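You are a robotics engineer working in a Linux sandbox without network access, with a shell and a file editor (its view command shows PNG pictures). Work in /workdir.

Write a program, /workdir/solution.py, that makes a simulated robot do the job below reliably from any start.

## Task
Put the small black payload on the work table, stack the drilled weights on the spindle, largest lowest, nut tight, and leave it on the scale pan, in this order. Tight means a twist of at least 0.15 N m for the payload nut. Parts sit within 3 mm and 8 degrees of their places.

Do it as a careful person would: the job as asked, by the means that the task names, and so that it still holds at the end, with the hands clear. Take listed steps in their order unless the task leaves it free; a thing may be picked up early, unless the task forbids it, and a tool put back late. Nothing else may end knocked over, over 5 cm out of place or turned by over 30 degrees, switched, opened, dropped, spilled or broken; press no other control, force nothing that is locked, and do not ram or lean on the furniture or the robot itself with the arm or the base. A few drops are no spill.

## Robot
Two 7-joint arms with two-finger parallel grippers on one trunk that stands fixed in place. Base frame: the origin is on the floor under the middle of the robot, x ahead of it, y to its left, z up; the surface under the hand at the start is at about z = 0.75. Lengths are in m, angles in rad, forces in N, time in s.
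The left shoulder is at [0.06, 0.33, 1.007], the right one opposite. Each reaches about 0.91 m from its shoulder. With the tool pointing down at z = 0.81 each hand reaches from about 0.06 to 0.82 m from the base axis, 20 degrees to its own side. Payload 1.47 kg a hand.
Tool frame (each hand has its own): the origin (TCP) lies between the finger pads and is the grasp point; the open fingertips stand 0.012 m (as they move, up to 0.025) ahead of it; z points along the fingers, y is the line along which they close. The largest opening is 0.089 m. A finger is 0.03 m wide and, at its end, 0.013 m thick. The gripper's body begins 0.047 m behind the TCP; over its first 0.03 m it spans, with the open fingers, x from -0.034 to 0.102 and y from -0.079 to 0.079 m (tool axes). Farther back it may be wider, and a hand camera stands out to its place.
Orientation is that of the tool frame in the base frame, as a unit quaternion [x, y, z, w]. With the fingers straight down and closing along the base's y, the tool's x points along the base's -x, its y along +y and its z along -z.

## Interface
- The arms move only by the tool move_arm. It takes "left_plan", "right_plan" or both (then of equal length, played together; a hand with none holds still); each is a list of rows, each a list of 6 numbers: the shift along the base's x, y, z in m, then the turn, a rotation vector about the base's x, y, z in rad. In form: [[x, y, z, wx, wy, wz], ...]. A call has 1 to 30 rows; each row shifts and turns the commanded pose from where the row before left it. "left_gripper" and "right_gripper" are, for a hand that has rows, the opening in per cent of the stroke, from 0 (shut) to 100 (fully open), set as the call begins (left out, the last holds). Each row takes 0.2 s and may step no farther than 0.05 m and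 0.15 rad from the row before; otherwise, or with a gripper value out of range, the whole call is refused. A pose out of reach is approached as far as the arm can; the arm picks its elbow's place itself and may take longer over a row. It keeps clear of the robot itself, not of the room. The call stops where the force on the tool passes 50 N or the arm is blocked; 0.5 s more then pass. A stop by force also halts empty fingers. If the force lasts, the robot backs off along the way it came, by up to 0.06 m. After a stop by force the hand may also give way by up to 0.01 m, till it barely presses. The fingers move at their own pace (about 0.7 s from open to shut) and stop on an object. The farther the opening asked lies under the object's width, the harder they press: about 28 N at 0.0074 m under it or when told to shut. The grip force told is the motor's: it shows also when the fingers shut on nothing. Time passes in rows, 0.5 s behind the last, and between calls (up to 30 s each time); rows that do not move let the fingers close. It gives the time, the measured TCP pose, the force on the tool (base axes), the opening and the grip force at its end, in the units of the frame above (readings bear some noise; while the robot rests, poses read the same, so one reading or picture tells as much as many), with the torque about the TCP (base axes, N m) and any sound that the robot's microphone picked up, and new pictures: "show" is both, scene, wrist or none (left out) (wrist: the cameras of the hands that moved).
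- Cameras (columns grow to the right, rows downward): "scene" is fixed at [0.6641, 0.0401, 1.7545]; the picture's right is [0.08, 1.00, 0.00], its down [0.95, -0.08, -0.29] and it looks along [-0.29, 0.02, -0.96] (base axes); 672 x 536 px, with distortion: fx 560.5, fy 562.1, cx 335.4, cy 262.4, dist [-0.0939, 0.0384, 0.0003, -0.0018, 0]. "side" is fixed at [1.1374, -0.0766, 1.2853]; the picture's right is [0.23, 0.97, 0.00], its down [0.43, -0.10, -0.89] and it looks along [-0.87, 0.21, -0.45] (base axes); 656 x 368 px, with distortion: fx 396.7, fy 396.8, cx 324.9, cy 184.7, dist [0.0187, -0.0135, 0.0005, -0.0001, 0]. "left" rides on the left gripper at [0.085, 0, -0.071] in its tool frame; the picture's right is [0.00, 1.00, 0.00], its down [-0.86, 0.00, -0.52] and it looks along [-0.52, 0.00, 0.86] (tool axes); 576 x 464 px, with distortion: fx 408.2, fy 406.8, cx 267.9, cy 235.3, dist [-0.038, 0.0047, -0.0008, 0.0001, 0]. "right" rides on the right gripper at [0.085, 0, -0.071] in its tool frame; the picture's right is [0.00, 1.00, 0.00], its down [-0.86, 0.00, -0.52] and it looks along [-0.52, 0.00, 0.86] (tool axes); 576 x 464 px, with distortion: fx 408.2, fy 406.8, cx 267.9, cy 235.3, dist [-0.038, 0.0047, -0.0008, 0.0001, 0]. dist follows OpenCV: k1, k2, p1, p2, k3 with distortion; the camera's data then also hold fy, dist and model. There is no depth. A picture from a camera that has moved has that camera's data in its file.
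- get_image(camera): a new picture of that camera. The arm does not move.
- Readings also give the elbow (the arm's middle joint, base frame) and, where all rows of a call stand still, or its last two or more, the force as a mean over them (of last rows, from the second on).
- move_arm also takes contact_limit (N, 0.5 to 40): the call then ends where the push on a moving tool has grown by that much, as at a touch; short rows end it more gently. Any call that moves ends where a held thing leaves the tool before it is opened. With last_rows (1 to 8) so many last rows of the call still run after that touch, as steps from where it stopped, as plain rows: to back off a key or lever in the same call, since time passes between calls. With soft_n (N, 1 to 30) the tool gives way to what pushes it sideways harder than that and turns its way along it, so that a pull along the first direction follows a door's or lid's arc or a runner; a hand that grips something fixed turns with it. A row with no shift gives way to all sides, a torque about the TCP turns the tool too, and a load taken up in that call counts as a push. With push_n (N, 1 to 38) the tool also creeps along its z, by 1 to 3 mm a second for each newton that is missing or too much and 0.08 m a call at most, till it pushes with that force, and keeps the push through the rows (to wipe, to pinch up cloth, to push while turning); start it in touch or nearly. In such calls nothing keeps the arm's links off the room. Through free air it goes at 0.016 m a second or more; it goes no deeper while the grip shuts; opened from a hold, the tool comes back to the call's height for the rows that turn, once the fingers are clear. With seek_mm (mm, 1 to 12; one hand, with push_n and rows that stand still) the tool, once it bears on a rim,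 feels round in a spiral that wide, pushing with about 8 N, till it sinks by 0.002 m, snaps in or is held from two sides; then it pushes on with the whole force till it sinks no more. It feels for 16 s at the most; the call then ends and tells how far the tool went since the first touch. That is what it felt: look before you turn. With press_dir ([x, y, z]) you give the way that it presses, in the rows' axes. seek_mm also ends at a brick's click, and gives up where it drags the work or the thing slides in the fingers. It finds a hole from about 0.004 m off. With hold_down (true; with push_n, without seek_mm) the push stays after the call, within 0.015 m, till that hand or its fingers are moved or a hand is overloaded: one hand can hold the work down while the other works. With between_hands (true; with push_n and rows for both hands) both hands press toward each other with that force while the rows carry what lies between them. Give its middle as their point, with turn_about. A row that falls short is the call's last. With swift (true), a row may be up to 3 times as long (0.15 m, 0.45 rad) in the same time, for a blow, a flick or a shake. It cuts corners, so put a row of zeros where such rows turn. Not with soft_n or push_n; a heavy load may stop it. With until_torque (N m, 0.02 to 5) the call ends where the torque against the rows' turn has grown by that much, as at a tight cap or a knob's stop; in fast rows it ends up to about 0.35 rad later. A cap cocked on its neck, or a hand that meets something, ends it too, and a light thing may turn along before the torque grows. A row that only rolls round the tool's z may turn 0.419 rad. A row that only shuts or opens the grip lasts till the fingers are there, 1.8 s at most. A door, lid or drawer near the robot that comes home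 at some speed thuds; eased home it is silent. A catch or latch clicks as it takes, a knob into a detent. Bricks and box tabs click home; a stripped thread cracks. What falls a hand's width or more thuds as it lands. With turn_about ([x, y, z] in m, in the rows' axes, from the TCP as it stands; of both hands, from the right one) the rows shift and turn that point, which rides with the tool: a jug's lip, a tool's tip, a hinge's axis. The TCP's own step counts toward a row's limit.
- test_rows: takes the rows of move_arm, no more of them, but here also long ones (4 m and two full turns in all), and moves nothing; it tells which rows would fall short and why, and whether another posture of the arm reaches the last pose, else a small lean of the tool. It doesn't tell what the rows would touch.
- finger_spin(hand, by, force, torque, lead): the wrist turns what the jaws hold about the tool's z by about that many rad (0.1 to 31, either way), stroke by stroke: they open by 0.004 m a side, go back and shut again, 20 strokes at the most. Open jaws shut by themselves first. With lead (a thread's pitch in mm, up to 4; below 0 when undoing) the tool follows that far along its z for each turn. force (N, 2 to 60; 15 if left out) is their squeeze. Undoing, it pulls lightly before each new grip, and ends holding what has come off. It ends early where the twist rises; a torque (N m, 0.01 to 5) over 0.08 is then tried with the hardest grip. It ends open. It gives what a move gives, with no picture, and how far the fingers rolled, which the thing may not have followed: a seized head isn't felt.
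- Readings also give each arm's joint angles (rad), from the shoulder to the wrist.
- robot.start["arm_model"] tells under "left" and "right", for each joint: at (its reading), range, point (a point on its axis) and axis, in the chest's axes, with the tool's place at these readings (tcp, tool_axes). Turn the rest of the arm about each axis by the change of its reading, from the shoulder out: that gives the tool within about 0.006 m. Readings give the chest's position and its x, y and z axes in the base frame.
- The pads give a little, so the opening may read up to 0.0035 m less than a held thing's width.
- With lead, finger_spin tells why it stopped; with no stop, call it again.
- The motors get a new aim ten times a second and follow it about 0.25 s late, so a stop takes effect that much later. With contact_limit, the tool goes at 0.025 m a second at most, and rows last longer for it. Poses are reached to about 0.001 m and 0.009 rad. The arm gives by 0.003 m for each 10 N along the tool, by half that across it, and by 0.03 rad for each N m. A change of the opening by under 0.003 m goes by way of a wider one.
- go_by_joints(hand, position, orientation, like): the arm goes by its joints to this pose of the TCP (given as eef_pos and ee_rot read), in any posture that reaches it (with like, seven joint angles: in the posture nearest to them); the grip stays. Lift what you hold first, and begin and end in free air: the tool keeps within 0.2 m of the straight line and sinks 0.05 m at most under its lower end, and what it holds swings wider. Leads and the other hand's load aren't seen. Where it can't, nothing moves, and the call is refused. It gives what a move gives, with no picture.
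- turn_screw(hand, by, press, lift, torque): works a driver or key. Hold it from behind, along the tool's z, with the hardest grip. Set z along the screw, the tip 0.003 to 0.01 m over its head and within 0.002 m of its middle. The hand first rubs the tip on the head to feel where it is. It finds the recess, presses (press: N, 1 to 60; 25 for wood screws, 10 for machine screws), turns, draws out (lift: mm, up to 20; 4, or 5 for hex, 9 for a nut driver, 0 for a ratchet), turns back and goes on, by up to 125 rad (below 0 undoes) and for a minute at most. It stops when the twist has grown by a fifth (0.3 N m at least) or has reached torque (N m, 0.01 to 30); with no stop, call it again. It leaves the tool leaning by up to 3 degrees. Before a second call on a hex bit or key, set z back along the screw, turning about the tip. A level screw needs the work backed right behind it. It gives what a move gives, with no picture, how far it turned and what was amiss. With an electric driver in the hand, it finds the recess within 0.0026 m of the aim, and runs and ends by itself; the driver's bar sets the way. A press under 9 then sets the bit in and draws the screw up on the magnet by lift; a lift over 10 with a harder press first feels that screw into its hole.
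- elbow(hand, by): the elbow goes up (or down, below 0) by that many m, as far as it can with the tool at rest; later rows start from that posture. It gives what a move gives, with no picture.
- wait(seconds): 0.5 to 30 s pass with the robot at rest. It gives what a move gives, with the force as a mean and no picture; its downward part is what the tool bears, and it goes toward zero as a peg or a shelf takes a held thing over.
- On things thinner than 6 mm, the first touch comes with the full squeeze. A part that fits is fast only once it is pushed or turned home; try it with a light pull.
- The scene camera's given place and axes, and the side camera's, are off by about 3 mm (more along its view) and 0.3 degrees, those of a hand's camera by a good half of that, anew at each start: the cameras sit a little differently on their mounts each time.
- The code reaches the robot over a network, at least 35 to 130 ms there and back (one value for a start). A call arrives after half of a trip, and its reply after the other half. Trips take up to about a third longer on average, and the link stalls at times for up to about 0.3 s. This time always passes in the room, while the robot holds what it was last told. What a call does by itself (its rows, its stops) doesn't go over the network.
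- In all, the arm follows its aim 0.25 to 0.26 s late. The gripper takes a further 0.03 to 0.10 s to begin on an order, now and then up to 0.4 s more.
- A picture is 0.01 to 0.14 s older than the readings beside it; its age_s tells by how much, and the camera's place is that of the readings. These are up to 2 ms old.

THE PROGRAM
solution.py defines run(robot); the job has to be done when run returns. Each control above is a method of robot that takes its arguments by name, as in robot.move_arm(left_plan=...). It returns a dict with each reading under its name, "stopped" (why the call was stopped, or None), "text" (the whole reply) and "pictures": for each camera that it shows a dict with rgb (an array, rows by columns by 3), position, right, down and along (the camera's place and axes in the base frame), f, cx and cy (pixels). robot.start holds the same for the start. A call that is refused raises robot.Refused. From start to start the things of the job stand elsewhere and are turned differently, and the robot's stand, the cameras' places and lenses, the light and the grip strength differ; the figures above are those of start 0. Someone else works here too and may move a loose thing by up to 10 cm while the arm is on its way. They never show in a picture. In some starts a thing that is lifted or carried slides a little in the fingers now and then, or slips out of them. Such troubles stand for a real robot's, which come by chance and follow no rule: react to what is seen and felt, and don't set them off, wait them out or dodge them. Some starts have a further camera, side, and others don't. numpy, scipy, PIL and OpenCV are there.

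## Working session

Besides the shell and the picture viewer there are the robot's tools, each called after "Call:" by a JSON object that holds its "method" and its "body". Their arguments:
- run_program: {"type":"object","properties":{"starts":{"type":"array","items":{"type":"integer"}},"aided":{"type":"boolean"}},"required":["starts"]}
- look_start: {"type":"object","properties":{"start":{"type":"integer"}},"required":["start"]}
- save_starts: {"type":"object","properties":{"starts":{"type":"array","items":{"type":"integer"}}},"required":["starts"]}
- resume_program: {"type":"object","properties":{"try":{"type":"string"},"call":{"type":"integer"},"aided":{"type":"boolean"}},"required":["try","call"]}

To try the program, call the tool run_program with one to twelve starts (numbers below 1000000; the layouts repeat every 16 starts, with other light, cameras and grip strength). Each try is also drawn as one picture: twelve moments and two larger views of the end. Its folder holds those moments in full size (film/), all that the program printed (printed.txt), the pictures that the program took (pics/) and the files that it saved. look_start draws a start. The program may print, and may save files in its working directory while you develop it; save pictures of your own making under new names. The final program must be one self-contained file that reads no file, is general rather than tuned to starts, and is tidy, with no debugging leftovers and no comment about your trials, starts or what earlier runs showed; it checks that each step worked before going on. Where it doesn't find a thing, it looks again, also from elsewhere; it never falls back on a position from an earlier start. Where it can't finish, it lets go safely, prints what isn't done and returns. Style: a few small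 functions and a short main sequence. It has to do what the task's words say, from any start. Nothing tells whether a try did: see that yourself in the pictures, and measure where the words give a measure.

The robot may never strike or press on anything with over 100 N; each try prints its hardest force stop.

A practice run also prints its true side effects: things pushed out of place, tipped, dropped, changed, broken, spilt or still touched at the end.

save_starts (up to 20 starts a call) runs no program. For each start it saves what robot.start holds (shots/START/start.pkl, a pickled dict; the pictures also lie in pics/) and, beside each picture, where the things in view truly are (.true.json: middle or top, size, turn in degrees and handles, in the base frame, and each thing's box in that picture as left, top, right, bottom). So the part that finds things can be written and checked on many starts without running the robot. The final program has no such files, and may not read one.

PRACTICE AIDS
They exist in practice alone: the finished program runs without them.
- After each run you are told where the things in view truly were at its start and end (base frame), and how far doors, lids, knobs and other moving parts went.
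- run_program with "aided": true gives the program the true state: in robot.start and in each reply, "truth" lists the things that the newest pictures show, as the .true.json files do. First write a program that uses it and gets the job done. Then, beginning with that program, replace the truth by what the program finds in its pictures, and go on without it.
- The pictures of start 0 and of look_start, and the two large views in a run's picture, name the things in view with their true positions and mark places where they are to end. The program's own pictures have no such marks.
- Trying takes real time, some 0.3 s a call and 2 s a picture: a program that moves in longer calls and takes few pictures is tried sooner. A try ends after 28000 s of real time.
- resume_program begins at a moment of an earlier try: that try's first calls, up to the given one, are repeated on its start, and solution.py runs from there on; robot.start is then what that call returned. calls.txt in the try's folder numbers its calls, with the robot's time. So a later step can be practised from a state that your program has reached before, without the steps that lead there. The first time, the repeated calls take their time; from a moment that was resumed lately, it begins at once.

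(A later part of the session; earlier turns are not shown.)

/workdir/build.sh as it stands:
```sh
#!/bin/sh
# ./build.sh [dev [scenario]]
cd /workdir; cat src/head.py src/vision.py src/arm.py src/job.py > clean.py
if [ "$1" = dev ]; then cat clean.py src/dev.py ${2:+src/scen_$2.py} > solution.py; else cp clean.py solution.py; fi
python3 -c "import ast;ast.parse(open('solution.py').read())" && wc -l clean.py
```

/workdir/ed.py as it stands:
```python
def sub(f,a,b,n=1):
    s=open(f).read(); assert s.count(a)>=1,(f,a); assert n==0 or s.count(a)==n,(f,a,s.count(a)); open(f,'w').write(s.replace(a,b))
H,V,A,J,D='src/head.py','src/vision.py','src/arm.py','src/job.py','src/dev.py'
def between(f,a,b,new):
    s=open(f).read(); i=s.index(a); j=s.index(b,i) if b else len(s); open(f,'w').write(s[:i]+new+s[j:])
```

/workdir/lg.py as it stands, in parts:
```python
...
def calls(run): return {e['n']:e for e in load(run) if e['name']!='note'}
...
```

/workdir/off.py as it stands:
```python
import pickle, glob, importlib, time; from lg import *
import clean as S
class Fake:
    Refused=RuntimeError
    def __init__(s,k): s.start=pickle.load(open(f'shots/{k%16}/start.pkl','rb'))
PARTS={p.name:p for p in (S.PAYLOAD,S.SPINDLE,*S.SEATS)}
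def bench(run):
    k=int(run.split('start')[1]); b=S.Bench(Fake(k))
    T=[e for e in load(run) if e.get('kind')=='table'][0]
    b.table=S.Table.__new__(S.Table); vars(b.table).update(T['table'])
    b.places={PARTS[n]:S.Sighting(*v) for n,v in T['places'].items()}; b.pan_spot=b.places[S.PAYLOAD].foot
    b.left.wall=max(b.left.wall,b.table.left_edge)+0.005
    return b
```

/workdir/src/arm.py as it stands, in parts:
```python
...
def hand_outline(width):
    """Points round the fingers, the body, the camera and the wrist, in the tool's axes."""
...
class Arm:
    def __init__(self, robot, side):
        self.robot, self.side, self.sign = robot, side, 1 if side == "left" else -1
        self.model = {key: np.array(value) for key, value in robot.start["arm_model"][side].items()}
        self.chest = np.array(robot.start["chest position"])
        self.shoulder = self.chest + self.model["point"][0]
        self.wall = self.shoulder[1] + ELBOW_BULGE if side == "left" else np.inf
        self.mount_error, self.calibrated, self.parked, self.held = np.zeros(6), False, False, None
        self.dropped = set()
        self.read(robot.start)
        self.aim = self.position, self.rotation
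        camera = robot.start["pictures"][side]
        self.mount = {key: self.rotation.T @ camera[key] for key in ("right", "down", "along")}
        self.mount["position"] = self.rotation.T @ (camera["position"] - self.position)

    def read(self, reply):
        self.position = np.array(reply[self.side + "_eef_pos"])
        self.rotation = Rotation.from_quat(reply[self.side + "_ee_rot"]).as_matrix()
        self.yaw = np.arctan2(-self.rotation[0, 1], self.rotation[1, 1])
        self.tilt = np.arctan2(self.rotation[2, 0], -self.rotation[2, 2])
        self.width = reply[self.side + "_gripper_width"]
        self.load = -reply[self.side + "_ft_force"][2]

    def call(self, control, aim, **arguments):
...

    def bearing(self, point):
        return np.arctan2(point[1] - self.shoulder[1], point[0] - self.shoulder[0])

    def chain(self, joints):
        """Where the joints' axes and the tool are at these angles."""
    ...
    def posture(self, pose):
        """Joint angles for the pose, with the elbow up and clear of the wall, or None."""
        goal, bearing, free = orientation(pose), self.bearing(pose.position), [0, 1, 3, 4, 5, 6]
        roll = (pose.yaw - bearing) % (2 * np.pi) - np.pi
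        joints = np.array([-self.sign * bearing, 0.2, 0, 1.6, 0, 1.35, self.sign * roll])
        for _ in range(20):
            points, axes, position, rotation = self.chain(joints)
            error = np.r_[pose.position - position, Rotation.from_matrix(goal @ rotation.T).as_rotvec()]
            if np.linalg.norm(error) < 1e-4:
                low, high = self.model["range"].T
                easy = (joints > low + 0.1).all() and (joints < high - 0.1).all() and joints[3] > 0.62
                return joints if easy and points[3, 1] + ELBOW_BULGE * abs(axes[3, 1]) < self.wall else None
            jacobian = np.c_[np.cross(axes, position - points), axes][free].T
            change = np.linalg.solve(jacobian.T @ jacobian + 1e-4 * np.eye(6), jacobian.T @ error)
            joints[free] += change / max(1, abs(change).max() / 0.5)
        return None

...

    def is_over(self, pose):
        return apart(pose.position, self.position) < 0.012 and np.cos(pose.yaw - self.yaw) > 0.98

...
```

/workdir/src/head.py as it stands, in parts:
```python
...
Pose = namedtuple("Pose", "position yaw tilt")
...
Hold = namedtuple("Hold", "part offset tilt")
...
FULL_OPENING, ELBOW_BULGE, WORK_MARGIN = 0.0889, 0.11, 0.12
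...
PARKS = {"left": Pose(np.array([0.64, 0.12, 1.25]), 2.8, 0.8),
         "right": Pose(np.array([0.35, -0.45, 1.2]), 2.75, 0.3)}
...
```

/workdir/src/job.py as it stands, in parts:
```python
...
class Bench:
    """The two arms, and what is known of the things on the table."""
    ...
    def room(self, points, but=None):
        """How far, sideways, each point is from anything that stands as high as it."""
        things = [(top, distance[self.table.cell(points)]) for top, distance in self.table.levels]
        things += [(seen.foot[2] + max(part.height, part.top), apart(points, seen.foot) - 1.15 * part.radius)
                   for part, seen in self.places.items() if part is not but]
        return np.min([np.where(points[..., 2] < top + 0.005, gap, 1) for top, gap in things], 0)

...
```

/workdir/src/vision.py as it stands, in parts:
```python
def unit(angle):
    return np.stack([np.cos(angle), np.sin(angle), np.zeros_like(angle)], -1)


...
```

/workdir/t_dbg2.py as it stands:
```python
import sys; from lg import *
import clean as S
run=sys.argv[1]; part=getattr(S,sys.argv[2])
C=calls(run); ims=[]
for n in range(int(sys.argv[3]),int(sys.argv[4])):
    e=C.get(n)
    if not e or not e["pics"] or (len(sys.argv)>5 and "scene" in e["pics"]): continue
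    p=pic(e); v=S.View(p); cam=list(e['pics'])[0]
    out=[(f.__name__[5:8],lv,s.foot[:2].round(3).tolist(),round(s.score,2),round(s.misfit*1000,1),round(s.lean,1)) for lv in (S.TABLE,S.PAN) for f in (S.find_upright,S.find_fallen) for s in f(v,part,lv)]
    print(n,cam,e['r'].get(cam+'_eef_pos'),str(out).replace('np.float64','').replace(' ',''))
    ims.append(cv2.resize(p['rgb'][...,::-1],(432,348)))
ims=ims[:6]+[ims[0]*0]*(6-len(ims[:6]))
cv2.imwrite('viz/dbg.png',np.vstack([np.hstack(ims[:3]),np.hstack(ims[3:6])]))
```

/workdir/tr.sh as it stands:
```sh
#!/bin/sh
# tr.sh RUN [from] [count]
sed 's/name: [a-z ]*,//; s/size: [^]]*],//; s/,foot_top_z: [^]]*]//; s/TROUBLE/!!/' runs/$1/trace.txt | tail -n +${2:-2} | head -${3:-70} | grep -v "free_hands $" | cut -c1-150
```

```bash
cd /workdir; python3 lg.py 029_start24 15 31 l | cut -c1-220; echo; ./tr.sh 029_start22 2 12;  python3 lg.py 029_start22 15 31 l | cut -c1-220
```

```text
15 t31.4 move [('l',1,[0.0,0.0,0.0,0.0,0.0,0.0])] {'show': 'wrist'} |l [0.6521,0.1851,0.973] y173.1 F[-0.7,-0.5,-0.5] T[0.0,0.0,-0.01] w0.0621 g0.0
16 t33.2 move [('l',1,[0.0082,-0.0013,0.0,0.0,-0.0,0.0287])]  |l [0.6607,0.1836,0.9741] y174.7 F[0.1,0.6,0.1] T[0.02,0.01,-0.02] w0.0621 g0.1
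17 t37.5 move [('l',18,[0.0,0.0,-0.09,0.0,0.0,0.0])] {'contact_limit': 5} |l [0.66,0.1832,0.8834] y174.6 F[-1.0,-0.8,-0.1] T[-0.03,0.0,0.01] w0.0621 g0.1
18 t39.2 move [('l',1,[0.0,0.0,0.0,0.0,0.0,0.0])] {'left_gripper': 0.0} |l [0.66,0.1828,0.8838] y174.6 F[1.4,-0.8,0.8] T[0.0,-0.01,-0.02] w0.0459 g27.6
19 t40.0 move [('l',1,[0.0,0.0,0.0,0.0,0.0,0.0])] {'contact_limit': 8} |l [0.66,0.1828,0.8838] y174.6 F[-0.4,0.0,-0.6] T[-0.01,-0.02,-0.04] w0.0459 g27.7
20 t41.0 move [('l',1,[0.0,0.0,0.0156,0.0,0.0,0.0])]  |l [0.6604,0.1831,0.8998] y174.6 F[0.6,-0.5,-3.2] T[0.04,-0.02,-0.01] w0.0459 g28.0
21 t42.3 go_b  {'hand': 'left'} |l [0.5435,-0.108,0.8987] y174.6 F[0.0,-0.4,-3.9] T[-0.03,0.02,0.03] w0.0459 g28.0
22 t45.5 go_b  {'hand': 'left'} |l [0.4085,0.2365,0.8991] y314.6 F[-0.6,-0.3,-2.3] T[-0.02,0.01,-0.01] w0.0459 g27.8
23 t47.1 move [('l',27,[0.0,0.0,-0.1343,0.0,0.0,0.0])] {'contact_limit': 6} |l [0.4089,0.2369,0.8877] y314.4 F[-0.8,-0.9,-2.5] T[0.02,0.01,-0.02] w0.0459 g27.8 STOP
24 t48.2 move [('l',1,[0.0,0.0,0.015,0.0,0.0,0.0])]  |l [0.4078,0.2368,0.9027] y314.5 F[-0.4,-0.6,-2.4] T[-0.04,0.0,-0.01] w0.0459 g27.8
25 t52.4 move [('l',9,[-0.0,-0.0889,0.0,0.0,0.0,0.0])] {'contact_limit': 8} |l [0.4082,0.1466,0.902] y314.5 F[0.1,-0.5,-1.5] T[0.05,0.03,-0.01] w0.0459 g27.9
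26 t53.6 go_b  {'hand': 'left'} |l [0.4088,0.148,0.9025] y294.4 F[0.1,-0.7,-2.7] T[-0.01,0.01,-0.01] w0.0459 g27.9
27 t59.7 move [('l',28,[0.0,0.0,-0.1377,0.0,0.0,0.0])] {'contact_limit': 6} |l [0.4085,0.1481,0.7772] y294.4 F[-0.9,0.4,-1.1] T[-0.01,0.01,0.01] w0.0459 g28.4 STOP
28 t60.7 move [('l',1,[0.0,0.0,0.0,0.0,0.0,0.0])] {'left_gripper': 69.74128233970754} |l [0.4099,0.1471,0.7773] y294.4 F[-0.2,-0.2,-0.3] T[0.01,0.02,0.02] w0.0624 g0.2
29 t62.5 move [('l',6,[0.0,0.0,0.1628,0.0,0.0,0.0])]  |l [0.4086,0.1492,0.9402] y294.4 F[0.4,0.1,0.3] T[0.02,0.0,0.0] w0.0624 g0.0
30 t63.3 move [('l',1,[0.0,0.0,0.0,0.0,0.0,0.0])] {'show': 'wrist'} |l [0.4087,0.149,0.9399] y294.4 F[0.8,0.2,-0.3] T[0.03,-0.02,-0.01] w0.0624 g0.2
31 t64.8 move [('l',1,[0.0,0.0,0.0,0.0,0.0,0.0])] {'left_gripper': 100.0} |l [0.4086,0.149,0.9398] y294.4 F[0.8,0.0,-0.1] T[0.0,-0.03,0.01] w0.0889 g0.0

15 t31 approach (pay,l,([0.558,0.187,0.883]),yaw,194,tilt,0,room,34.2,([3.3,0.4],0.0,0),lean,0,(1.16))
18 t39 take_hold (pay,[0.5,0.3,26.5],([3.3,0.4],0.0,0))
   skim 164 lift 14 left 2
22 t54 put_on_table !! the payload found no place to stand
22 t54 clear_pan !! the payload found no place to stand
   skim 86 lift 15 left 1
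  ! 25 move_arm stopped in row 1 (left hand): the held thing left the tool; the commanded pose is now the measured one []
25 t62 put_on_table !! the payload slipped out of the fingers
25 t62 free_hands !! the payload slipped out of the fingers
38 t81 clear_pan 
49 t106 calibrate (left,[0.2,1.6,-0.8,-1.5,-1.7,0.5],([0.3,-0.0],))
15 t31.2 move [('l',1,[0.0,0.0,0.0,0.0,0.0,0.0])] {'show': 'wrist'} |l [0.5555,0.1908,0.9731] y193.7 F[0.5,0.3,-0.1] T[0.03,0.01,-0.01] w0.0621 g0.1
16 t33.0 move [('l',1,[0.0025,-0.0032,0.0,-0.0,0.0,-0.0018])]  |l [0.5584,0.1869,0.9731] y193.7 F[-0.9,-0.1,-0.5] T[0.0,0.01,-0.03] w0.0621 g0.1
17 t37.2 move [('l',18,[0.0,0.0,-0.09,0.0,0.0,0.0])] {'contact_limit': 5} |l [0.5578,0.1877,0.8833] y193.7 F[-0.5,0.3,0.5] T[0.02,-0.03,0.01] w0.0621 g0.1
18 t38.9 move [('l',1,[0.0,0.0,0.0,0.0,0.0,0.0])] {'left_gripper': 0.0} |l [0.5578,0.1876,0.8835] y193.7 F[0.0,-0.4,1.0] T[0.02,0.01,0.02] w0.0459 g27.8
19 t40.6 move [('l',1,[0.0,0.0,0.015,0.0,0.0,0.0])]  |l [0.5581,0.1873,0.8995] y193.7 F[0.1,-0.5,0.1] T[-0.01,0.0,-0.01] w0.0462 g27.5
20 t47.6 move [('l',17,[0.1536,-0.0554,0.0,0.0,0.0,0.0])] {'contact_limit': 8} |l [0.7111,0.1303,0.8976] y193.7 F[-0.2,0.9,-2.7] T[0.01,0.05,0.03] w0.0462 g27.3
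21 t48.4 go_b  {'hand': 'left'} |l [0.7113,0.1326,0.8981] y193.7 F[-1.1,0.1,-3.5] T[0.02,-0.02,-0.02] w0.0462 g27.6
22 t53.8 move [('l',27,[0.0,0.0,-0.1336,0.0,0.0,0.0])] {'contact_limit': 6} |l [0.7115,0.1332,0.7924] y193.7 F[-0.4,-0.3,-2.4] T[0.05,-0.02,0.0] w0.0462 g27.4 STOP
23 t55.1 move [('l',1,[0.0,0.0,0.015,0.0,0.0,0.0])]  |l [0.7108,0.1318,0.8072] y193.7 F[0.0,-0.4,-3.2] T[0.03,0.01,0.03] w0.0462 g27.1
24 t59.1 move [('l',9,[-0.0081,0.0866,0.0,0.0,0.0,0.0])] {'contact_limit': 8} |l [0.7034,0.2188,0.8075] y193.7 F[0.3,0.1,-3.6] T[-0.03,0.0,-0.01] w0.0462 g28.2
25 t61.5 move [('l',1,[0.0,0.0,0.0291,0.0,0.0,0.0])]  |l [0.7033,0.2187,0.8353] y193.7 F[0.2,0.3,-0.4] T[-0.02,0.02,0.03] w0.0 g22.9 STOP
26 t63.3 move [('l',1,[0.0,0.0,0.0,0.0,0.0,0.0])] {'left_gripper': 10.12373453318335} |l [0.7033,0.2188,0.8365] y193.7 F[-1.1,-0.2,-0.2] T[0.02,-0.05,0.0] w0.0077 g0.1
27 t64.8 move [('l',4,[0.0,0.0,0.1047,0.0,0.0,0.0])]  |l [0.7041,0.2191,0.9408] y193.7 F[-0.4,0.2,0.3] T[-0.03,-0.01,0.01] w0.0077 g0.0
28 t66.4 go_b  {'hand': 'left'} |l [0.6398,0.1196,1.2498] y160.5 F[-0.3,-0.3,-0.6] T[-0.02,0.04,-0.02] w0.0077 g0.1
29 t68.7 go_b  {'hand': 'right'} |l [0.6399,0.1201,1.2499] y160.6 F[-0.4,0.0,-0.7] T[-0.01,0.0,-0.03] w0.0077 g0.2
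30 t69.4 move [('r',1,[0.0,0.0,0.0,0.0,0.0,0.0])] {'show': 'wrist'} |l [0.6399,0.12,1.25] y160.6 F[1.2,0.8,0.0] T[0.01,-0.01,-0.02] w0.0077 g0.1
31 t72.7 go_b  {'hand': 'right'} |l [0.6399,0.12,1.25] y160.6 F[-0.6,-0.4,0.0] T[0.0,0.0,0.03] w0.0077 g0.1
```

View /workdir/runs/029_start24/film.png

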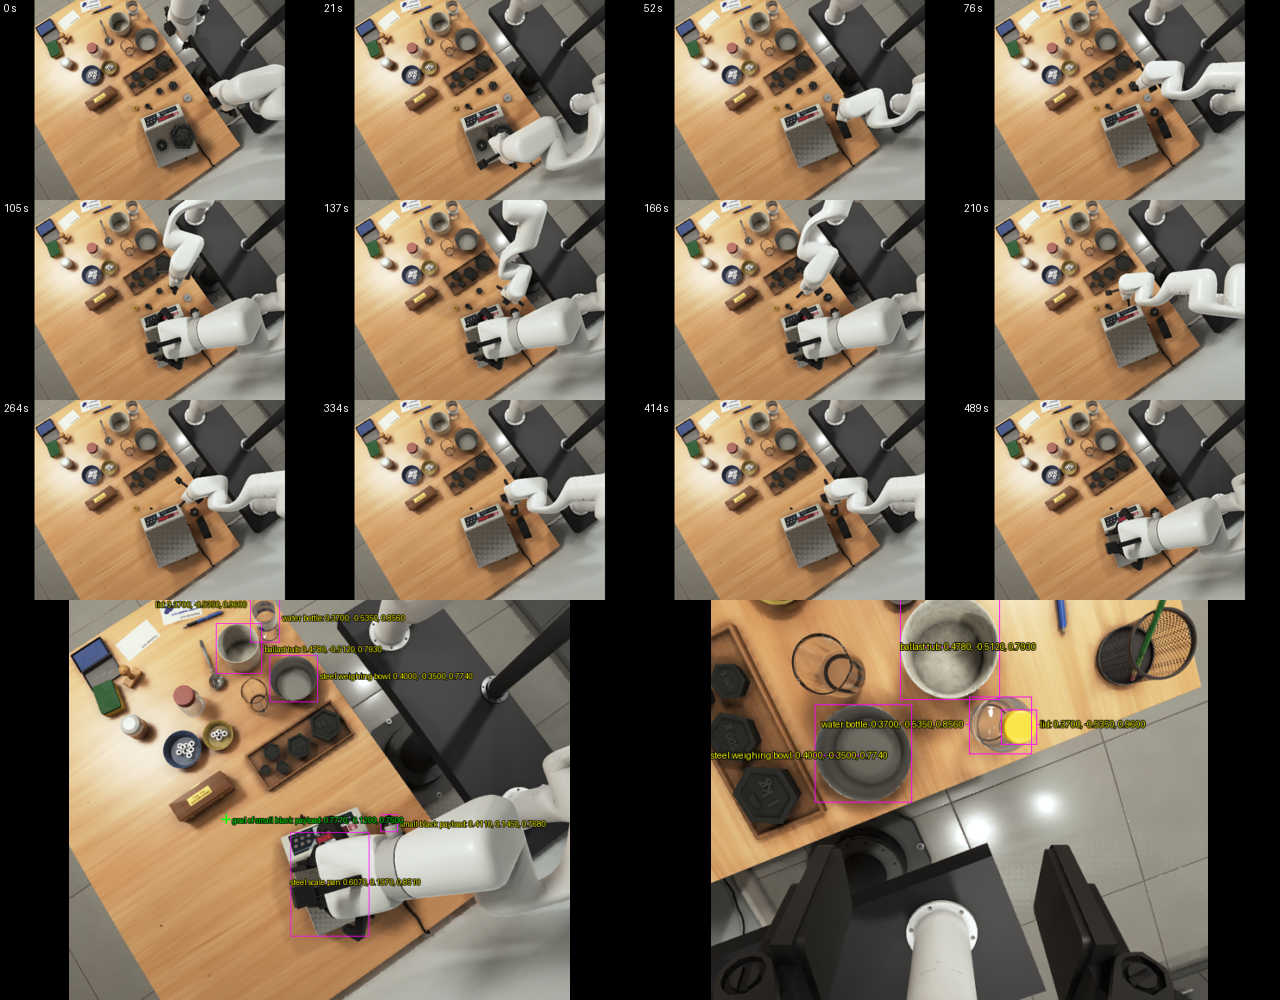

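```bash
cd /workdir; ./tr.sh 029_start21 2 52; echo; ./tr.sh 029_start16 7 28; echo; ./tr.sh 029_start23 28 20
```

```text
15 t35 approach (pay,l,([0.496,0.317,0.883]),yaw,188,tilt,0,room,23.3,([0.8,-0.2],0.0,0),lean,0,(1.15))
18 t43 take_hold (pay,[0.1,-0.4,26.3],([0.8,-0.2],0.0,0))
   skim 0 lift 0 left 144
26 t57 put_on_table [0.641 0.316 0.939]
26 t57 clear_pan 
30 t65 approach (spi,r,([0.26 ,0.248,0.82 ]),yaw,60,tilt,0,room,20.0,([0.5,-1.2],0.0,0),lean,0,(0.9))
33 t74 take_hold (spi,[0.5,0.5,69.7],([0.5,-1.2],0.0,0))
   skim 0 lift 0 left 268
35 t76 put_on_table !! the spindle slipped out of the fingers
35 t76 slip_on !! the spindle slipped out of the fingers
51 t103 approach (spi,r,([0.26 ,0.248,0.82 ]),yaw,0,tilt,0,room,36.0,([-1.0,-1.9],0.0,0),lean,0,(0.91))
54 t112 take_hold (spi,[0.2,-0.0,69.8],([-1.0,-1.9],0.0,0))
   skim 33 lift 16 left 235
63 t126 put_on_table [0.472 0.084 0.94 ]
74 t144 calibrate (right,[1.5,2.1,-0.5,4.7,1.8,-2.3],([-0.1,0.2],))
87 t164 calibrate (left,[0.2,-1.2,1.2,-1.2,-1.9,-1.1],([-0.4,0.4],))
91 t169 approach (lar,l,([0.398,0.086,0.778]),yaw,147,tilt,-8,room,-4.8,([-0.2,0.6],0.0,0),lean,0,(0.75))
95 t181 take_hold (lar,[1.9,-0.1,27.9],([0.9,-0.0],0.0,0))
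   skim 0 lift 0 left 77
  ! 97 move_arm stopped in row 4 (left hand): the held thing left the tool; the commanded pose is now the measured one []
97 t184 slip_on !! the large weight slipped out of the fingers
113 t219 approach (lar,l,([0.384,0.1  ,0.781]),yaw,247,tilt,32,room,12.0,([-1.0,-1.1],0.0,0),lean,0,(0.7))
117 t233 take_hold !! the large weight sits badly in the fingers
117 t233 slip_on !! the large weight sits badly in the fingers
122 t239 approach (lar,l,([0.384,0.1  ,0.781]),yaw,247,tilt,32,room,12.0,([-0.1,-0.9],0.0,0),lean,0,(0.68))
126 t253 take_hold (lar,[-5.2,-0.0,32.8],([0.3,-0.5],0.0,0))
   skim 0 lift 0 left 89
132 t259 sight_rod !! the spindle is not where it was seen
132 t259 slip_on !! the spindle is not where it was seen
   skim 22 lift 15 left 0
136 t267 put_on_table !! the large weight found no place to stand
136 t267 free_hands !! the large weight found no place to stand
   skim 94 lift 14 left 2
143 t282 put_on_table [0.371 0.08  0.94 ]
157 t310 approach (spi,l,([0.474,0.084,0.82 ]),yaw,140,tilt,0,room,-20.0,([-0.3,0.3],0.0,0),lean,0,(0.77))
160 t322 take_hold (spi,[0.2,0.1,70.0],([-0.3,0.3],0.0,0))
   skim 0 lift 0 left 117
  ! 163 go_by_joints stopped (left hand): the held thing left the tool; the commanded pose is now the measured one []
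163 t327 put_on_table !! the spindle slipped out of the fingers
163 t327 slip_on !! the spindle slipped out of the fingers
  ! 165 move_arm None [(left hand out of reach,approached as far as the arm can,row 2 (row 2: the arm is stretched; short by 0.03 m and 0.0 rad))]
  ! 166 move_arm None [(left hand out of reach,approached as far as the arm can,row 1 (row 1: the arm is stretched; short by 0.008 m and 0.0 rad))]
180 t356 approach (spi,l,([0.694,0.086,0.82 ]),yaw,180,tilt,0,room,20.4,([-0.6,0.5],0.0,0),lean,0,(0.88))
183 t366 take_hold (spi,[0.1,-0.1,69.8],([-0.6,0.5],0.0,0))
   skim 109 lift 16 left 1
191 t382 put_on_table [0.592 0.052 0.94 ]
194 t387 approach (lar,l,([0.372,0.083,0.78 ]),yaw,247,tilt,24,room,4.0,([-0.9,-0.3],0.0,0),lean,0,(0.7))

36 t74 calibrate (left,[2.0,0.1,-1.7,2.1,-2.0,-0.7],([-0.4,0.1],))
51 t98 calibrate (right,[0.7,0.3,-0.1,0.2,0.4,-1.2],([-0.2,0.1],))
55 t105 approach (lar,r,([ 0.364,-0.011, 0.776]),yaw,94,tilt,0,room,14.5,([-0.1,-0.1],0.0,0),lean,0,(0.97))
57 t114 slip_on !! the hand touched something on its way to the large weight
65 t123 approach (lar,r,([ 0.421,-0.025, 0.776]),yaw,96,tilt,0,room,4.7,([0.1,-0.3],0.0,0),lean,0,(0.94))
69 t134 take_hold (lar,[0.1,-0.0,25.5],([-0.1,-0.5],0.0,0))
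   skim 89 lift 15 left 87
76 t145 sight_rod (([0.2,0.2],),hex,[0.0,0.0],slid,[-0.0,0.1,0.0],([-0.2,-0.2],-0.1,0))
79 t153 enters (True,[-0.2,0.9,-60.4],61.0)
81 t156 slip_on 
REFUSED go_by_joints it found no way there; nothing moved
REFUSED go_by_joints it found no way there; nothing moved
REFUSED go_by_joints it found no way there; nothing moved
REFUSED go_by_joints it found no way there; nothing moved
REFUSED go_by_joints it found no way there; nothing moved
REFUSED go_by_joints it found no way there; nothing moved
REFUSED go_by_joints it found no way there; nothing moved
REFUSED go_by_joints it found no way there; nothing moved
REFUSED go_by_joints it found no way there; nothing moved
101 t173 approach (med,l,([0.619,0.084,0.777]),yaw,204,tilt,0,room,8.0,([-0.2,0.5],0.0,0),lean,0,(0.67))
105 t184 take_hold (med,[-7.0,0.4,28.6],([-0.8,-1.3],0.0,0))
   skim 0 lift 0 left 376
111 t195 sight_rod (([0.0,-0.1],),hex,[-0.2,-0.6],slid,[-0.0,-0.3,0.0],([1.6,-0.5],0.1,0))
114 t202 enters (True,[-0.2,0.1,-39.4],40.0)

112 t224 slip_on 
115 t229 approach (nut,l,([ 0.483,-0.037, 0.778]),yaw,100,tilt,0,room,8.0,([-0.4,0.5],0.0,0),lean,0,(0.93))
119 t240 take_hold (nut,[0.5,-0.0,28.0],([-0.3,-0.2],0.0,0))
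   skim 118 lift 45 left 71
125 t251 sight_rod (([-0.5,-0.8],),hex,[-0.0,-0.3],slid,[0.0,-0.0,0.7],([0.3,-0.3],-0.8,0))
127 t256 enters (True,[-0.6,0.4,-4.2],10.0)
129 t258 slip_on 
135 t271 reach_nut ([0.2,0.5],0.0,0)
183 t364 turn_nut 
190 t375 reach_nut ([0.1,-0.4],0.0,0)
191 t376 take_hold (bol,[0.2,0.3,87.4],([0.1,-0.4],0.0,0))
194 t381 tighten !! the bolted stack slipped out of the fingers
213 t417 reach_nut ([0.1,-0.0],0.0,0)
214 t418 take_hold (bol,[0.0,0.1,87.4],([0.1,-0.0],0.0,0))
   skim 58 lift 15 left 29
232 t446 twist 0.252
236 t453 tighten 
   skim 200 lift 16 left 1
243 t470 leave_on_pan 
```

```bash
cd /workdir; python3 lg.py 029_start21 126 137 l | cut -c1-200;  python3 lg.py 029_start21 160 167 l | cut -c1-200; echo; python3 lg.py 029_start16 80 101 b | sed 's/ F\[[^|]*//g' | cut -c1-170; echo; python3 lg.py 029_start23 191 196 l | cut -c1-200; python3 t_dbg2.py 029_start21 SPINDLE 113 160 x| cut -c1-200
```

```text
126 t252.6 move [('l',1,[0.0,0.0,0.0,0.0,0.0,0.0])] {'show': 'wrist'} |l [0.3842,0.0995,0.7806] y247.1 F[-0.5,0.2,0.1] T[0.02,0.03,-0.01] w0.0464 g23.3
127 t253.5 move [('l',1,[0.0,0.0,0.0,0.0,0.0,0.0])] {'contact_limit': 8} |l [0.3842,0.0995,0.7806] y247.1 F[-0.5,0.0,0.3] T[0.03,-0.01,-0.05] w0.0464 g22.8
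128 t255.0 move [('l',4,[0.0,0.0,0.1,0.0,0.0,0.0])]  |l [0.3827,0.1006,0.8809] y247.1 F[0.9,-0.3,-2.3] T[-0.01,0.01,0.01] w0.0464 g22.7
129 t256.1 go_b  {'hand': 'left'} |l [0.4327,0.0844,0.881] y247.3 F[-0.7,0.1,-1.7] T[0.0,0.01,0.0] w0.0464 g22.6
130 t257.1 go_b  {'hand': 'left'} |l [0.4689,0.0721,0.8808] y247.2 F[0.1,-0.3,-1.5] T[-0.02,-0.01,0.01] w0.0464 g22.5
131 t258.1 move [('l',1,[-0.0067,-0.0157,0.02,0.0,0.0,0.0])]  |l [0.4619,0.0569,0.9002] y247.2 F[0.6,-0.1,-2.8] T[0.0,0.0,0.01] w0.0464 g22.3
132 t258.9 move [('l',1,[0.0,0.0,0.0,0.0,0.0,0.0])] {'show': 'wrist'} |l [0.4618,0.0569,0.9001] y247.2 F[0.5,-0.2,-1.8] T[-0.03,0.01,0.0] w0.0464 g22.5
133 t260.5 move [('l',1,[0.0,0.0,0.015,0.0,0.0,0.0])]  |l [0.4616,0.0566,0.9146] y247.2 F[0.1,-1.0,-1.3] T[-0.01,0.02,-0.04] w0.0464 g22.4
134 t262.1 move [('l',3,[0.0016,0.0221,0.0,0.0,0.0,0.0])] {'contact_limit': 8} |l [0.4638,0.0791,0.9154] y247.2 F[0.1,0.8,-2.0] T[-0.02,0.0,-0.01] w0.0464 g23.0
135 t263.1 go_b  {'hand': 'left'} |l [0.4632,0.0797,0.9154] y267.2 F[-0.2,0.0,-1.4] T[-0.06,0.03,0.0] w0.0464 g22.7
136 t266.8 move [('l',30,[0.0,0.0,-0.1468,0.0,0.0,0.0])] {'contact_limit': 6} |l [0.4637,0.0781,0.8505] y267.2 F[-0.3,0.0,-0.4] T[-0.05,-0.04,-0.04] w0.0464 g22.5 STOP
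137 t268.1 move [('l',1,[0.0,0.0,0.015,0.0,0.0,0.0])]  |l [0.4624,0.0789,0.8656] y267.2 F[-0.4,-0.3,-3.3] T[-0.03,0.01,0.0] w0.0464 g22.3
160 t321.5 move [('l',1,[0.0,0.0,0.0,0.0,0.0,0.0])] {'left_gripper': 0.0} |l [0.4737,0.0845,0.82] y140.1 F[0.2,0.0,-0.5] T[0.0,0.01,-0.01] w0.0058 g21.2
161 t322.4 move [('l',1,[0.0,0.0,0.0,0.0,0.0,0.0])] {'contact_limit': 8} |l [0.4737,0.0845,0.82] y140.1 F[-0.1,0.3,0.7] T[0.02,0.0,0.02] w0.0058 g22.0
162 t323.6 move [('l',3,[0.0,0.0,0.0603,0.0,0.0,0.0])]  |l [0.4734,0.0844,0.88] y140.1 F[0.5,-0.1,-0.7] T[0.0,0.01,-0.01] w0.0058 g22.0
163 t326.6 go_b  {'hand': 'left'} |l [0.7364,0.1163,0.8808] y140.3 F[-0.1,0.0,-0.2] T[0.01,0.01,0.0] w0.0001 g18.8 STOP
164 t328.0 move [('l',1,[0.0,0.0,0.0,0.0,0.0,0.0])] {'left_gripper': 10.236220472440943} |l [0.7363,0.1162,0.8806] y140.3 F[0.4,-1.1,-0.3] T[0.02,0.0,0.02] w0.01 g0.1
165 t329.0 move [('l',2,[0.0,0.0,0.0592,0.0,0.0,0.0])]  |l [0.7353,0.1163,0.9099] y140.4 F[-0.9,0.0,0.2] T[-0.01,-0.03,0.01] w0.01 g0.0
166 t329.9 move [('l',2,[0.0,0.0,0.0301,0.0,0.0,0.0])]  |l [0.7343,0.1171,0.9176] y140.3 F[-0.3,0.3,-0.6] T[0.03,-0.01,-0.02] w0.01 g0.1
167 t332.2 go_b  {'hand': 'left'} |l [0.6399,0.12,1.2499] y160.2 F[-0.3,-0.5,0.1] T[-0.01,-0.01,0.02] w0.01 g0.1

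80 t154.0 move [('r',1,[0.0,0.0,0.0,0.0,0.0,0.0])] {'right_gripper': 61.867266591676035} |l [0.6396,0.1192,1.2496] y160.3|r [0.253,0.0252,0.7852] y76.0
81 t155.8 move [('r',6,[0.0,0.0,0.1549,0.0,0.0,0.0])]  |l [0.6396,0.1193,1.2496] y160.3|r [0.2535,0.0244,0.9379] y76.0
83 t157.9 go_b  {'hand': 'right'} |l [0.6397,0.1193,1.2497] y160.3|r [0.4363,0.0521,0.9385] y107.1
85 t159.3 go_b  {'hand': 'right'} |l [0.6397,0.1194,1.2497] y160.3|r [0.5269,0.0657,0.9387] y125.2
87 t160.5 move [('r',1,[0.0,0.0,0.0,0.0,0.0,0.0])] {'right_gripper': 72.66591676040494} |l [0.6396,0.1192,1.2496] y160.3|r [0.527,0.0655,0.9392] y125.1
89 t162.0 go_b  {'hand': 'right'} |l [0.6396,0.1193,1.2497] y160.3|r [0.5725,0.0725,0.9399] y134.7
92 t163.3 move [('r',1,[0.0,0.0,0.0,0.0,0.0,0.0])] {'right_gripper': 82.4521934758155} |l [0.6396,0.1192,1.2496] y160.3|r [0.5725,0.0723,0.9396] y134.6
95 t164.7 go_b  {'hand': 'right'} |l [0.6396,0.1192,1.2496] y160.3|r [0.584,0.0736,0.9405] y137.2
97 t166.0 move [('r',1,[0.0,0.0,0.0,0.0,0.0,0.0])] {'right_gripper': 93.02587176602924} |l [0.6396,0.1192,1.2496] y160.3|r [0.5833,0.074,0.9396] y137.2
98 t168.8 go_b  {'hand': 'right'} |l [0.6396,0.1191,1.2496] y160.3|r [0.3496,-0.45,1.1998] y157.5
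99 t171.3 go_b  {'hand': 'left'} |l [0.6165,0.0839,0.94] y204.4|r [0.3501,-0.4499,1.2] y157.4
100 t172.5 move [('l',1,[0.0,0.0,0.0,0.0,0.0,0.0])] {'left_gripper': 48.368953880764906} |l [0.6164,0.0839,0.9399] y204.4|r [0.3501,-0.4499,1.2] y157.4
101 t173.4 move [('l',1,[0.0,0.0,0.0,0.0,0.0,0.0])] {'show': 'wrist'} |l [0.6164,0.0839,0.9399] y204.4|r [0.3501,-0.4499,1.2] y157.4

191 t375.6 move [('l',1,[0.0,0.0,0.0,0.0,0.0,0.0])] {'left_gripper': 0.0} |l [0.3001,-0.0736,0.8374] y275.7 F[-0.3,1.2,-0.2] T[0.02,-0.01,0.02] w0.0256 g28.2
192 t376.6 move [('l',1,[0.0,0.0,0.0195,0.0,0.0,0.0])]  |l [0.2994,-0.0735,0.8562] y275.7 F[-0.2,0.3,-4.7] T[0.02,0.0,-0.01] w0.0256 g28.0
193 t377.8 move [('l',1,[0.0,0.0,0.015,0.0,0.0,0.0])]  |l [0.2997,-0.0735,0.8715] y275.7 F[0.0,0.3,-4.9] T[0.02,0.01,0.02] w0.0256 g27.5
194 t381.4 move [('l',14,[0.1192,0.0582,0.0,0.0,0.0,0.0])] {'contact_limit': 8} |l [0.3606,-0.044,0.8714] y275.8 F[-0.2,-0.5,-0.3] T[0.0,0.03,0.01] w0.0004 g15.1 STOP
195 t382.6 move [('l',1,[0.0,0.0,0.0,0.0,0.0,0.0])] {'left_gripper': 10.57367829021372} |l [0.3602,-0.0442,0.8714] y275.7 F[0.9,1.0,-0.1] T[-0.03,0.02,-0.02] w0.0101 g0.0
196 t383.8 move [('l',3,[0.0,0.0,0.0686,0.0,0.0,0.0])]  |l [0.3596,-0.0435,0.9398] y275.7 F[-0.5,0.2,-0.9] T[0.02,-0.01,0.02] w0.0101 g0.0
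113 left [0.3852, 0.0996, 0.9402] [('upr',0.75,[0.474,0.082],(0.82),(0.2),0.0)]
117 left [0.3845, 0.0998, 0.7809] [('upr',0.75,[0.475,0.082],(0.57),(0.0),0.0)]
122 left [0.3844, 0.0997, 0.9399] [('upr',0.75,[0.474,0.082],(0.8),(0.2),0.0)]
126 left [0.3842, 0.0995, 0.7806] [('upr',0.75,[0.475,0.081],(0.57),(0.0),0.0)]
132 left [0.4618, 0.0569, 0.9001] []
143 left [0.3707, 0.08, 0.94] [('upr',0.75,[0.474,0.082],(0.95),(0.2),0.0)]
146 right [0.3004, 0.0195, 1.0399] [('upr',0.75,[0.471,0.085],(0.95),(0.2),0.0)]
148 right [0.5003, -0.0606, 1.0405] [('upr',0.75,[0.474,0.088],(0.83),(0.2),0.0)]
151 left [0.6802, 0.0498, 1.04] []
153 left [0.6002, 0.2002, 1.0801] [('fal',0.75,[0.342,0.157],(0.62),(0.8),(1.6))]
157 left [0.4739, 0.0846, 0.9405] [('upr',0.75,[0.473,0.084],(0.76),(0.2),0.0)]
```

View /workdir/viz/dbg.png

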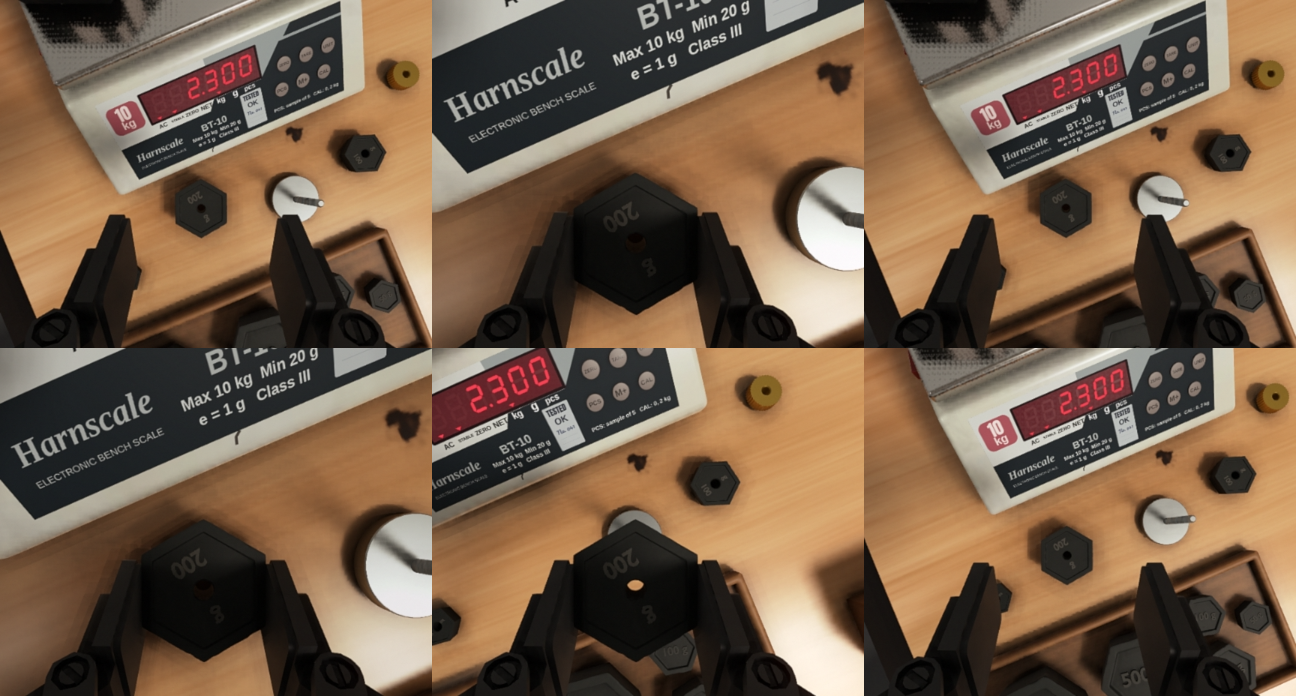

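```bash
cd /workdir
cat > /tmp/e2.py <<'EOF'
from ed import *
# arm
sub(A, '''        self.load = -reply[self.side + "_ft_force"][2]
''', '''        self.joints = np.array(reply[self.side + "_joint angles"])
        self.load = -reply[self.side + "_ft_force"][2]
''')
sub(A, '''    def bearing(self, point):''', '''    def extent(self):
        """Points round the hand and round the foot of what it holds, in the tool's axes."""
        rim = 1.15 * self.held.part.radius * unit(np.arange(12) * np.pi / 6) @ self.rotation
        return np.r_[hand_outline(self.width), self.held.offset + rim]

    def bearing(self, point):''')
sub(A, '''        self.mount_error, self.calibrated, self.parked, self.held = np.zeros(6), False, False, None
''', '''        self.other_hand = PARKS["right" if side == "left" else "left"].position
        self.mount_error, self.calibrated, self.parked, self.held = np.zeros(6), False, False, None
''')
sub(A, '''"""Joint angles for the pose, with the elbow up and clear of the wall, or None."""''', '''"""Joint angles for the pose, with the elbow up and clear of the wall and the parked hand, or None."""''')
sub(A, '''                return joints if easy and points[3, 1] + ELBOW_BULGE * abs(axes[3, 1]) < self.wall else None
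''', '''                clear = points[3, 1] + ELBOW_BULGE * abs(axes[3, 1]) < self.wall
                return joints if easy and clear and np.linalg.norm(points[5] - self.other_hand) > 0.13 else None
''')
sub(A, '''    def is_over(self, pose):''', '''    def sweep(self, poses):
        """The points that the hand and what it holds pass, from pose to pose by the joints."""
        stops, extent = [self.posture(pose) for pose in poses], self.extent()
        way = [self.chain(joints)[2:] for a, b in zip(stops, stops[1:]) for joints in np.linspace(a, b, 20)]
        return np.array([position + extent @ rotation.T for position, rotation in way])

    def is_over(self, pose):''')
EOF
PYTHONPATH=. python3 /tmp/e2.py; ./build.sh; cat > t_sweep.py <<'EOF'
from off import *
b=bench('029_start24'); C=calls('029_start24'); a=b.left
a.read(C[18]['r']); foot=b.places.pop(S.PAYLOAD).foot; a.held=S.Hold(S.PAYLOAD,a.rotation.T@(foot-a.position),0)
P=[S.Pose(np.array(C[n]['r']['left_eef_pos']),np.radians(yaw(C[n]['r']['left_ee_rot'])),0) for n in (20,21,22)]
t=time.time(); w=a.sweep(P); r=b.room(w).min(1); print(time.time()-t); print((r*1000).round())
print(a.posture(P[0]),C[20]['r']['left_joint angles'])
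t=time.time(); a.posture(P[1]); print(time.time()-t)
# wrist vs parked hand
C=calls('029_start16'); r=b.right
for n in (85,89,95):
    p,_,_,_=r.chain(np.array(C[n]['r']['right_joint angles'])); print(np.linalg.norm(p-r.other_hand,axis=1))
EOF
python3 t_sweep.py
```

```text
1089 clean.py
0.03195810317993164
[ 16.  16.  20.  26.  36.  40.  45.  54.  63.  73.  86.  99. 113. 122. 137. 152. 151. 137. 128. 118. 118. 138. 156. 156. 136. 116.  96.  78.  65.  57.  39.  25.   8. -13. -16. -12.  -4.  12.  23.
 -12.]
[0.2401 0.5612 0.     1.4634 0.     1.1169 0.1461] [0.265, 0.562, -0.035, 1.463, 0.023, 1.119, 0.133]
0.0030803680419921875
[0.7733 0.7733 0.591  0.5453 0.2095 0.2095 0.2042]
[0.7733 0.7733 0.5503 0.5115 0.1708 0.1708 0.1807]
[0.7733 0.7733 0.5393 0.5032 0.1614 0.1614 0.1758]
```

```bash
cd /workdir; cat > t_par.py <<'EOF'
from off import *
import os
for d in sorted(glob.glob('runs/02[29]_*')):
    run=d[5:]
    if not os.path.exists(d+'/log.pkl'): continue
    k=int(run.split('start')[1]); b=S.Bench(Fake(k)); C=calls(run); r=b.right; out=[]
    for n,e in C.items():
        if 'right_eef_pos' not in e['r']: continue
        if np.linalg.norm(np.array(e['r']['left_eef_pos'])-r.other_hand)>0.01: continue
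        p=r.chain(np.array(e['r']['right_joint angles']))[0]; out.append((round(np.linalg.norm(p[5]-r.other_hand),3),n,e['r']['right_eef_pos']))
    print(run,min(out), open(d+'/trace.txt').read().count('REFUSED'))
EOF
python3 t_par.py
```

```text
022_start10 (np.float64(0.212), 86, [0.5941, -0.0089, 0.9401]) 0
022_start12 (np.float64(0.187), 84, [0.6809, 0.0046, 0.9393]) 0
022_start14 (np.float64(0.149), 81, [0.5945, 0.0817, 0.9398]) 0
022_start15 (np.float64(0.203), 71, [0.5444, 0.0628, 0.9397]) 0
022_start2 (np.float64(0.236), 124, [0.7244, -0.1005, 0.9401]) 0
022_start3 (np.float64(0.213), 72, [0.539, 0.0424, 0.9406]) 0
022_start9 (np.float64(0.25), 112, [0.6618, -0.0885, 0.9398]) 0
029_start16 (np.float64(0.161), 95, [0.584, 0.0736, 0.9405]) 9
029_start17 (np.float64(0.265), 123, [0.6123, -0.0868, 0.9402]) 0
029_start20 (np.float64(0.151), 132, [0.643, 0.0366, 0.9394]) 0
029_start21 (np.float64(0.229), 69, [0.5317, 0.0702, 0.8807]) 0
029_start22 (np.float64(0.29), 59, [0.4845, 0.0189, 0.88]) 0
029_start23 (np.float64(0.379), 52, [0.3157, 0.0171, 0.9398]) 0
029_start24 (np.float64(0.223), 133, [0.671, -0.0596, 0.9397]) 0
029_start29 (np.float64(0.189), 51, [0.5916, 0.0217, 0.94]) 0
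```

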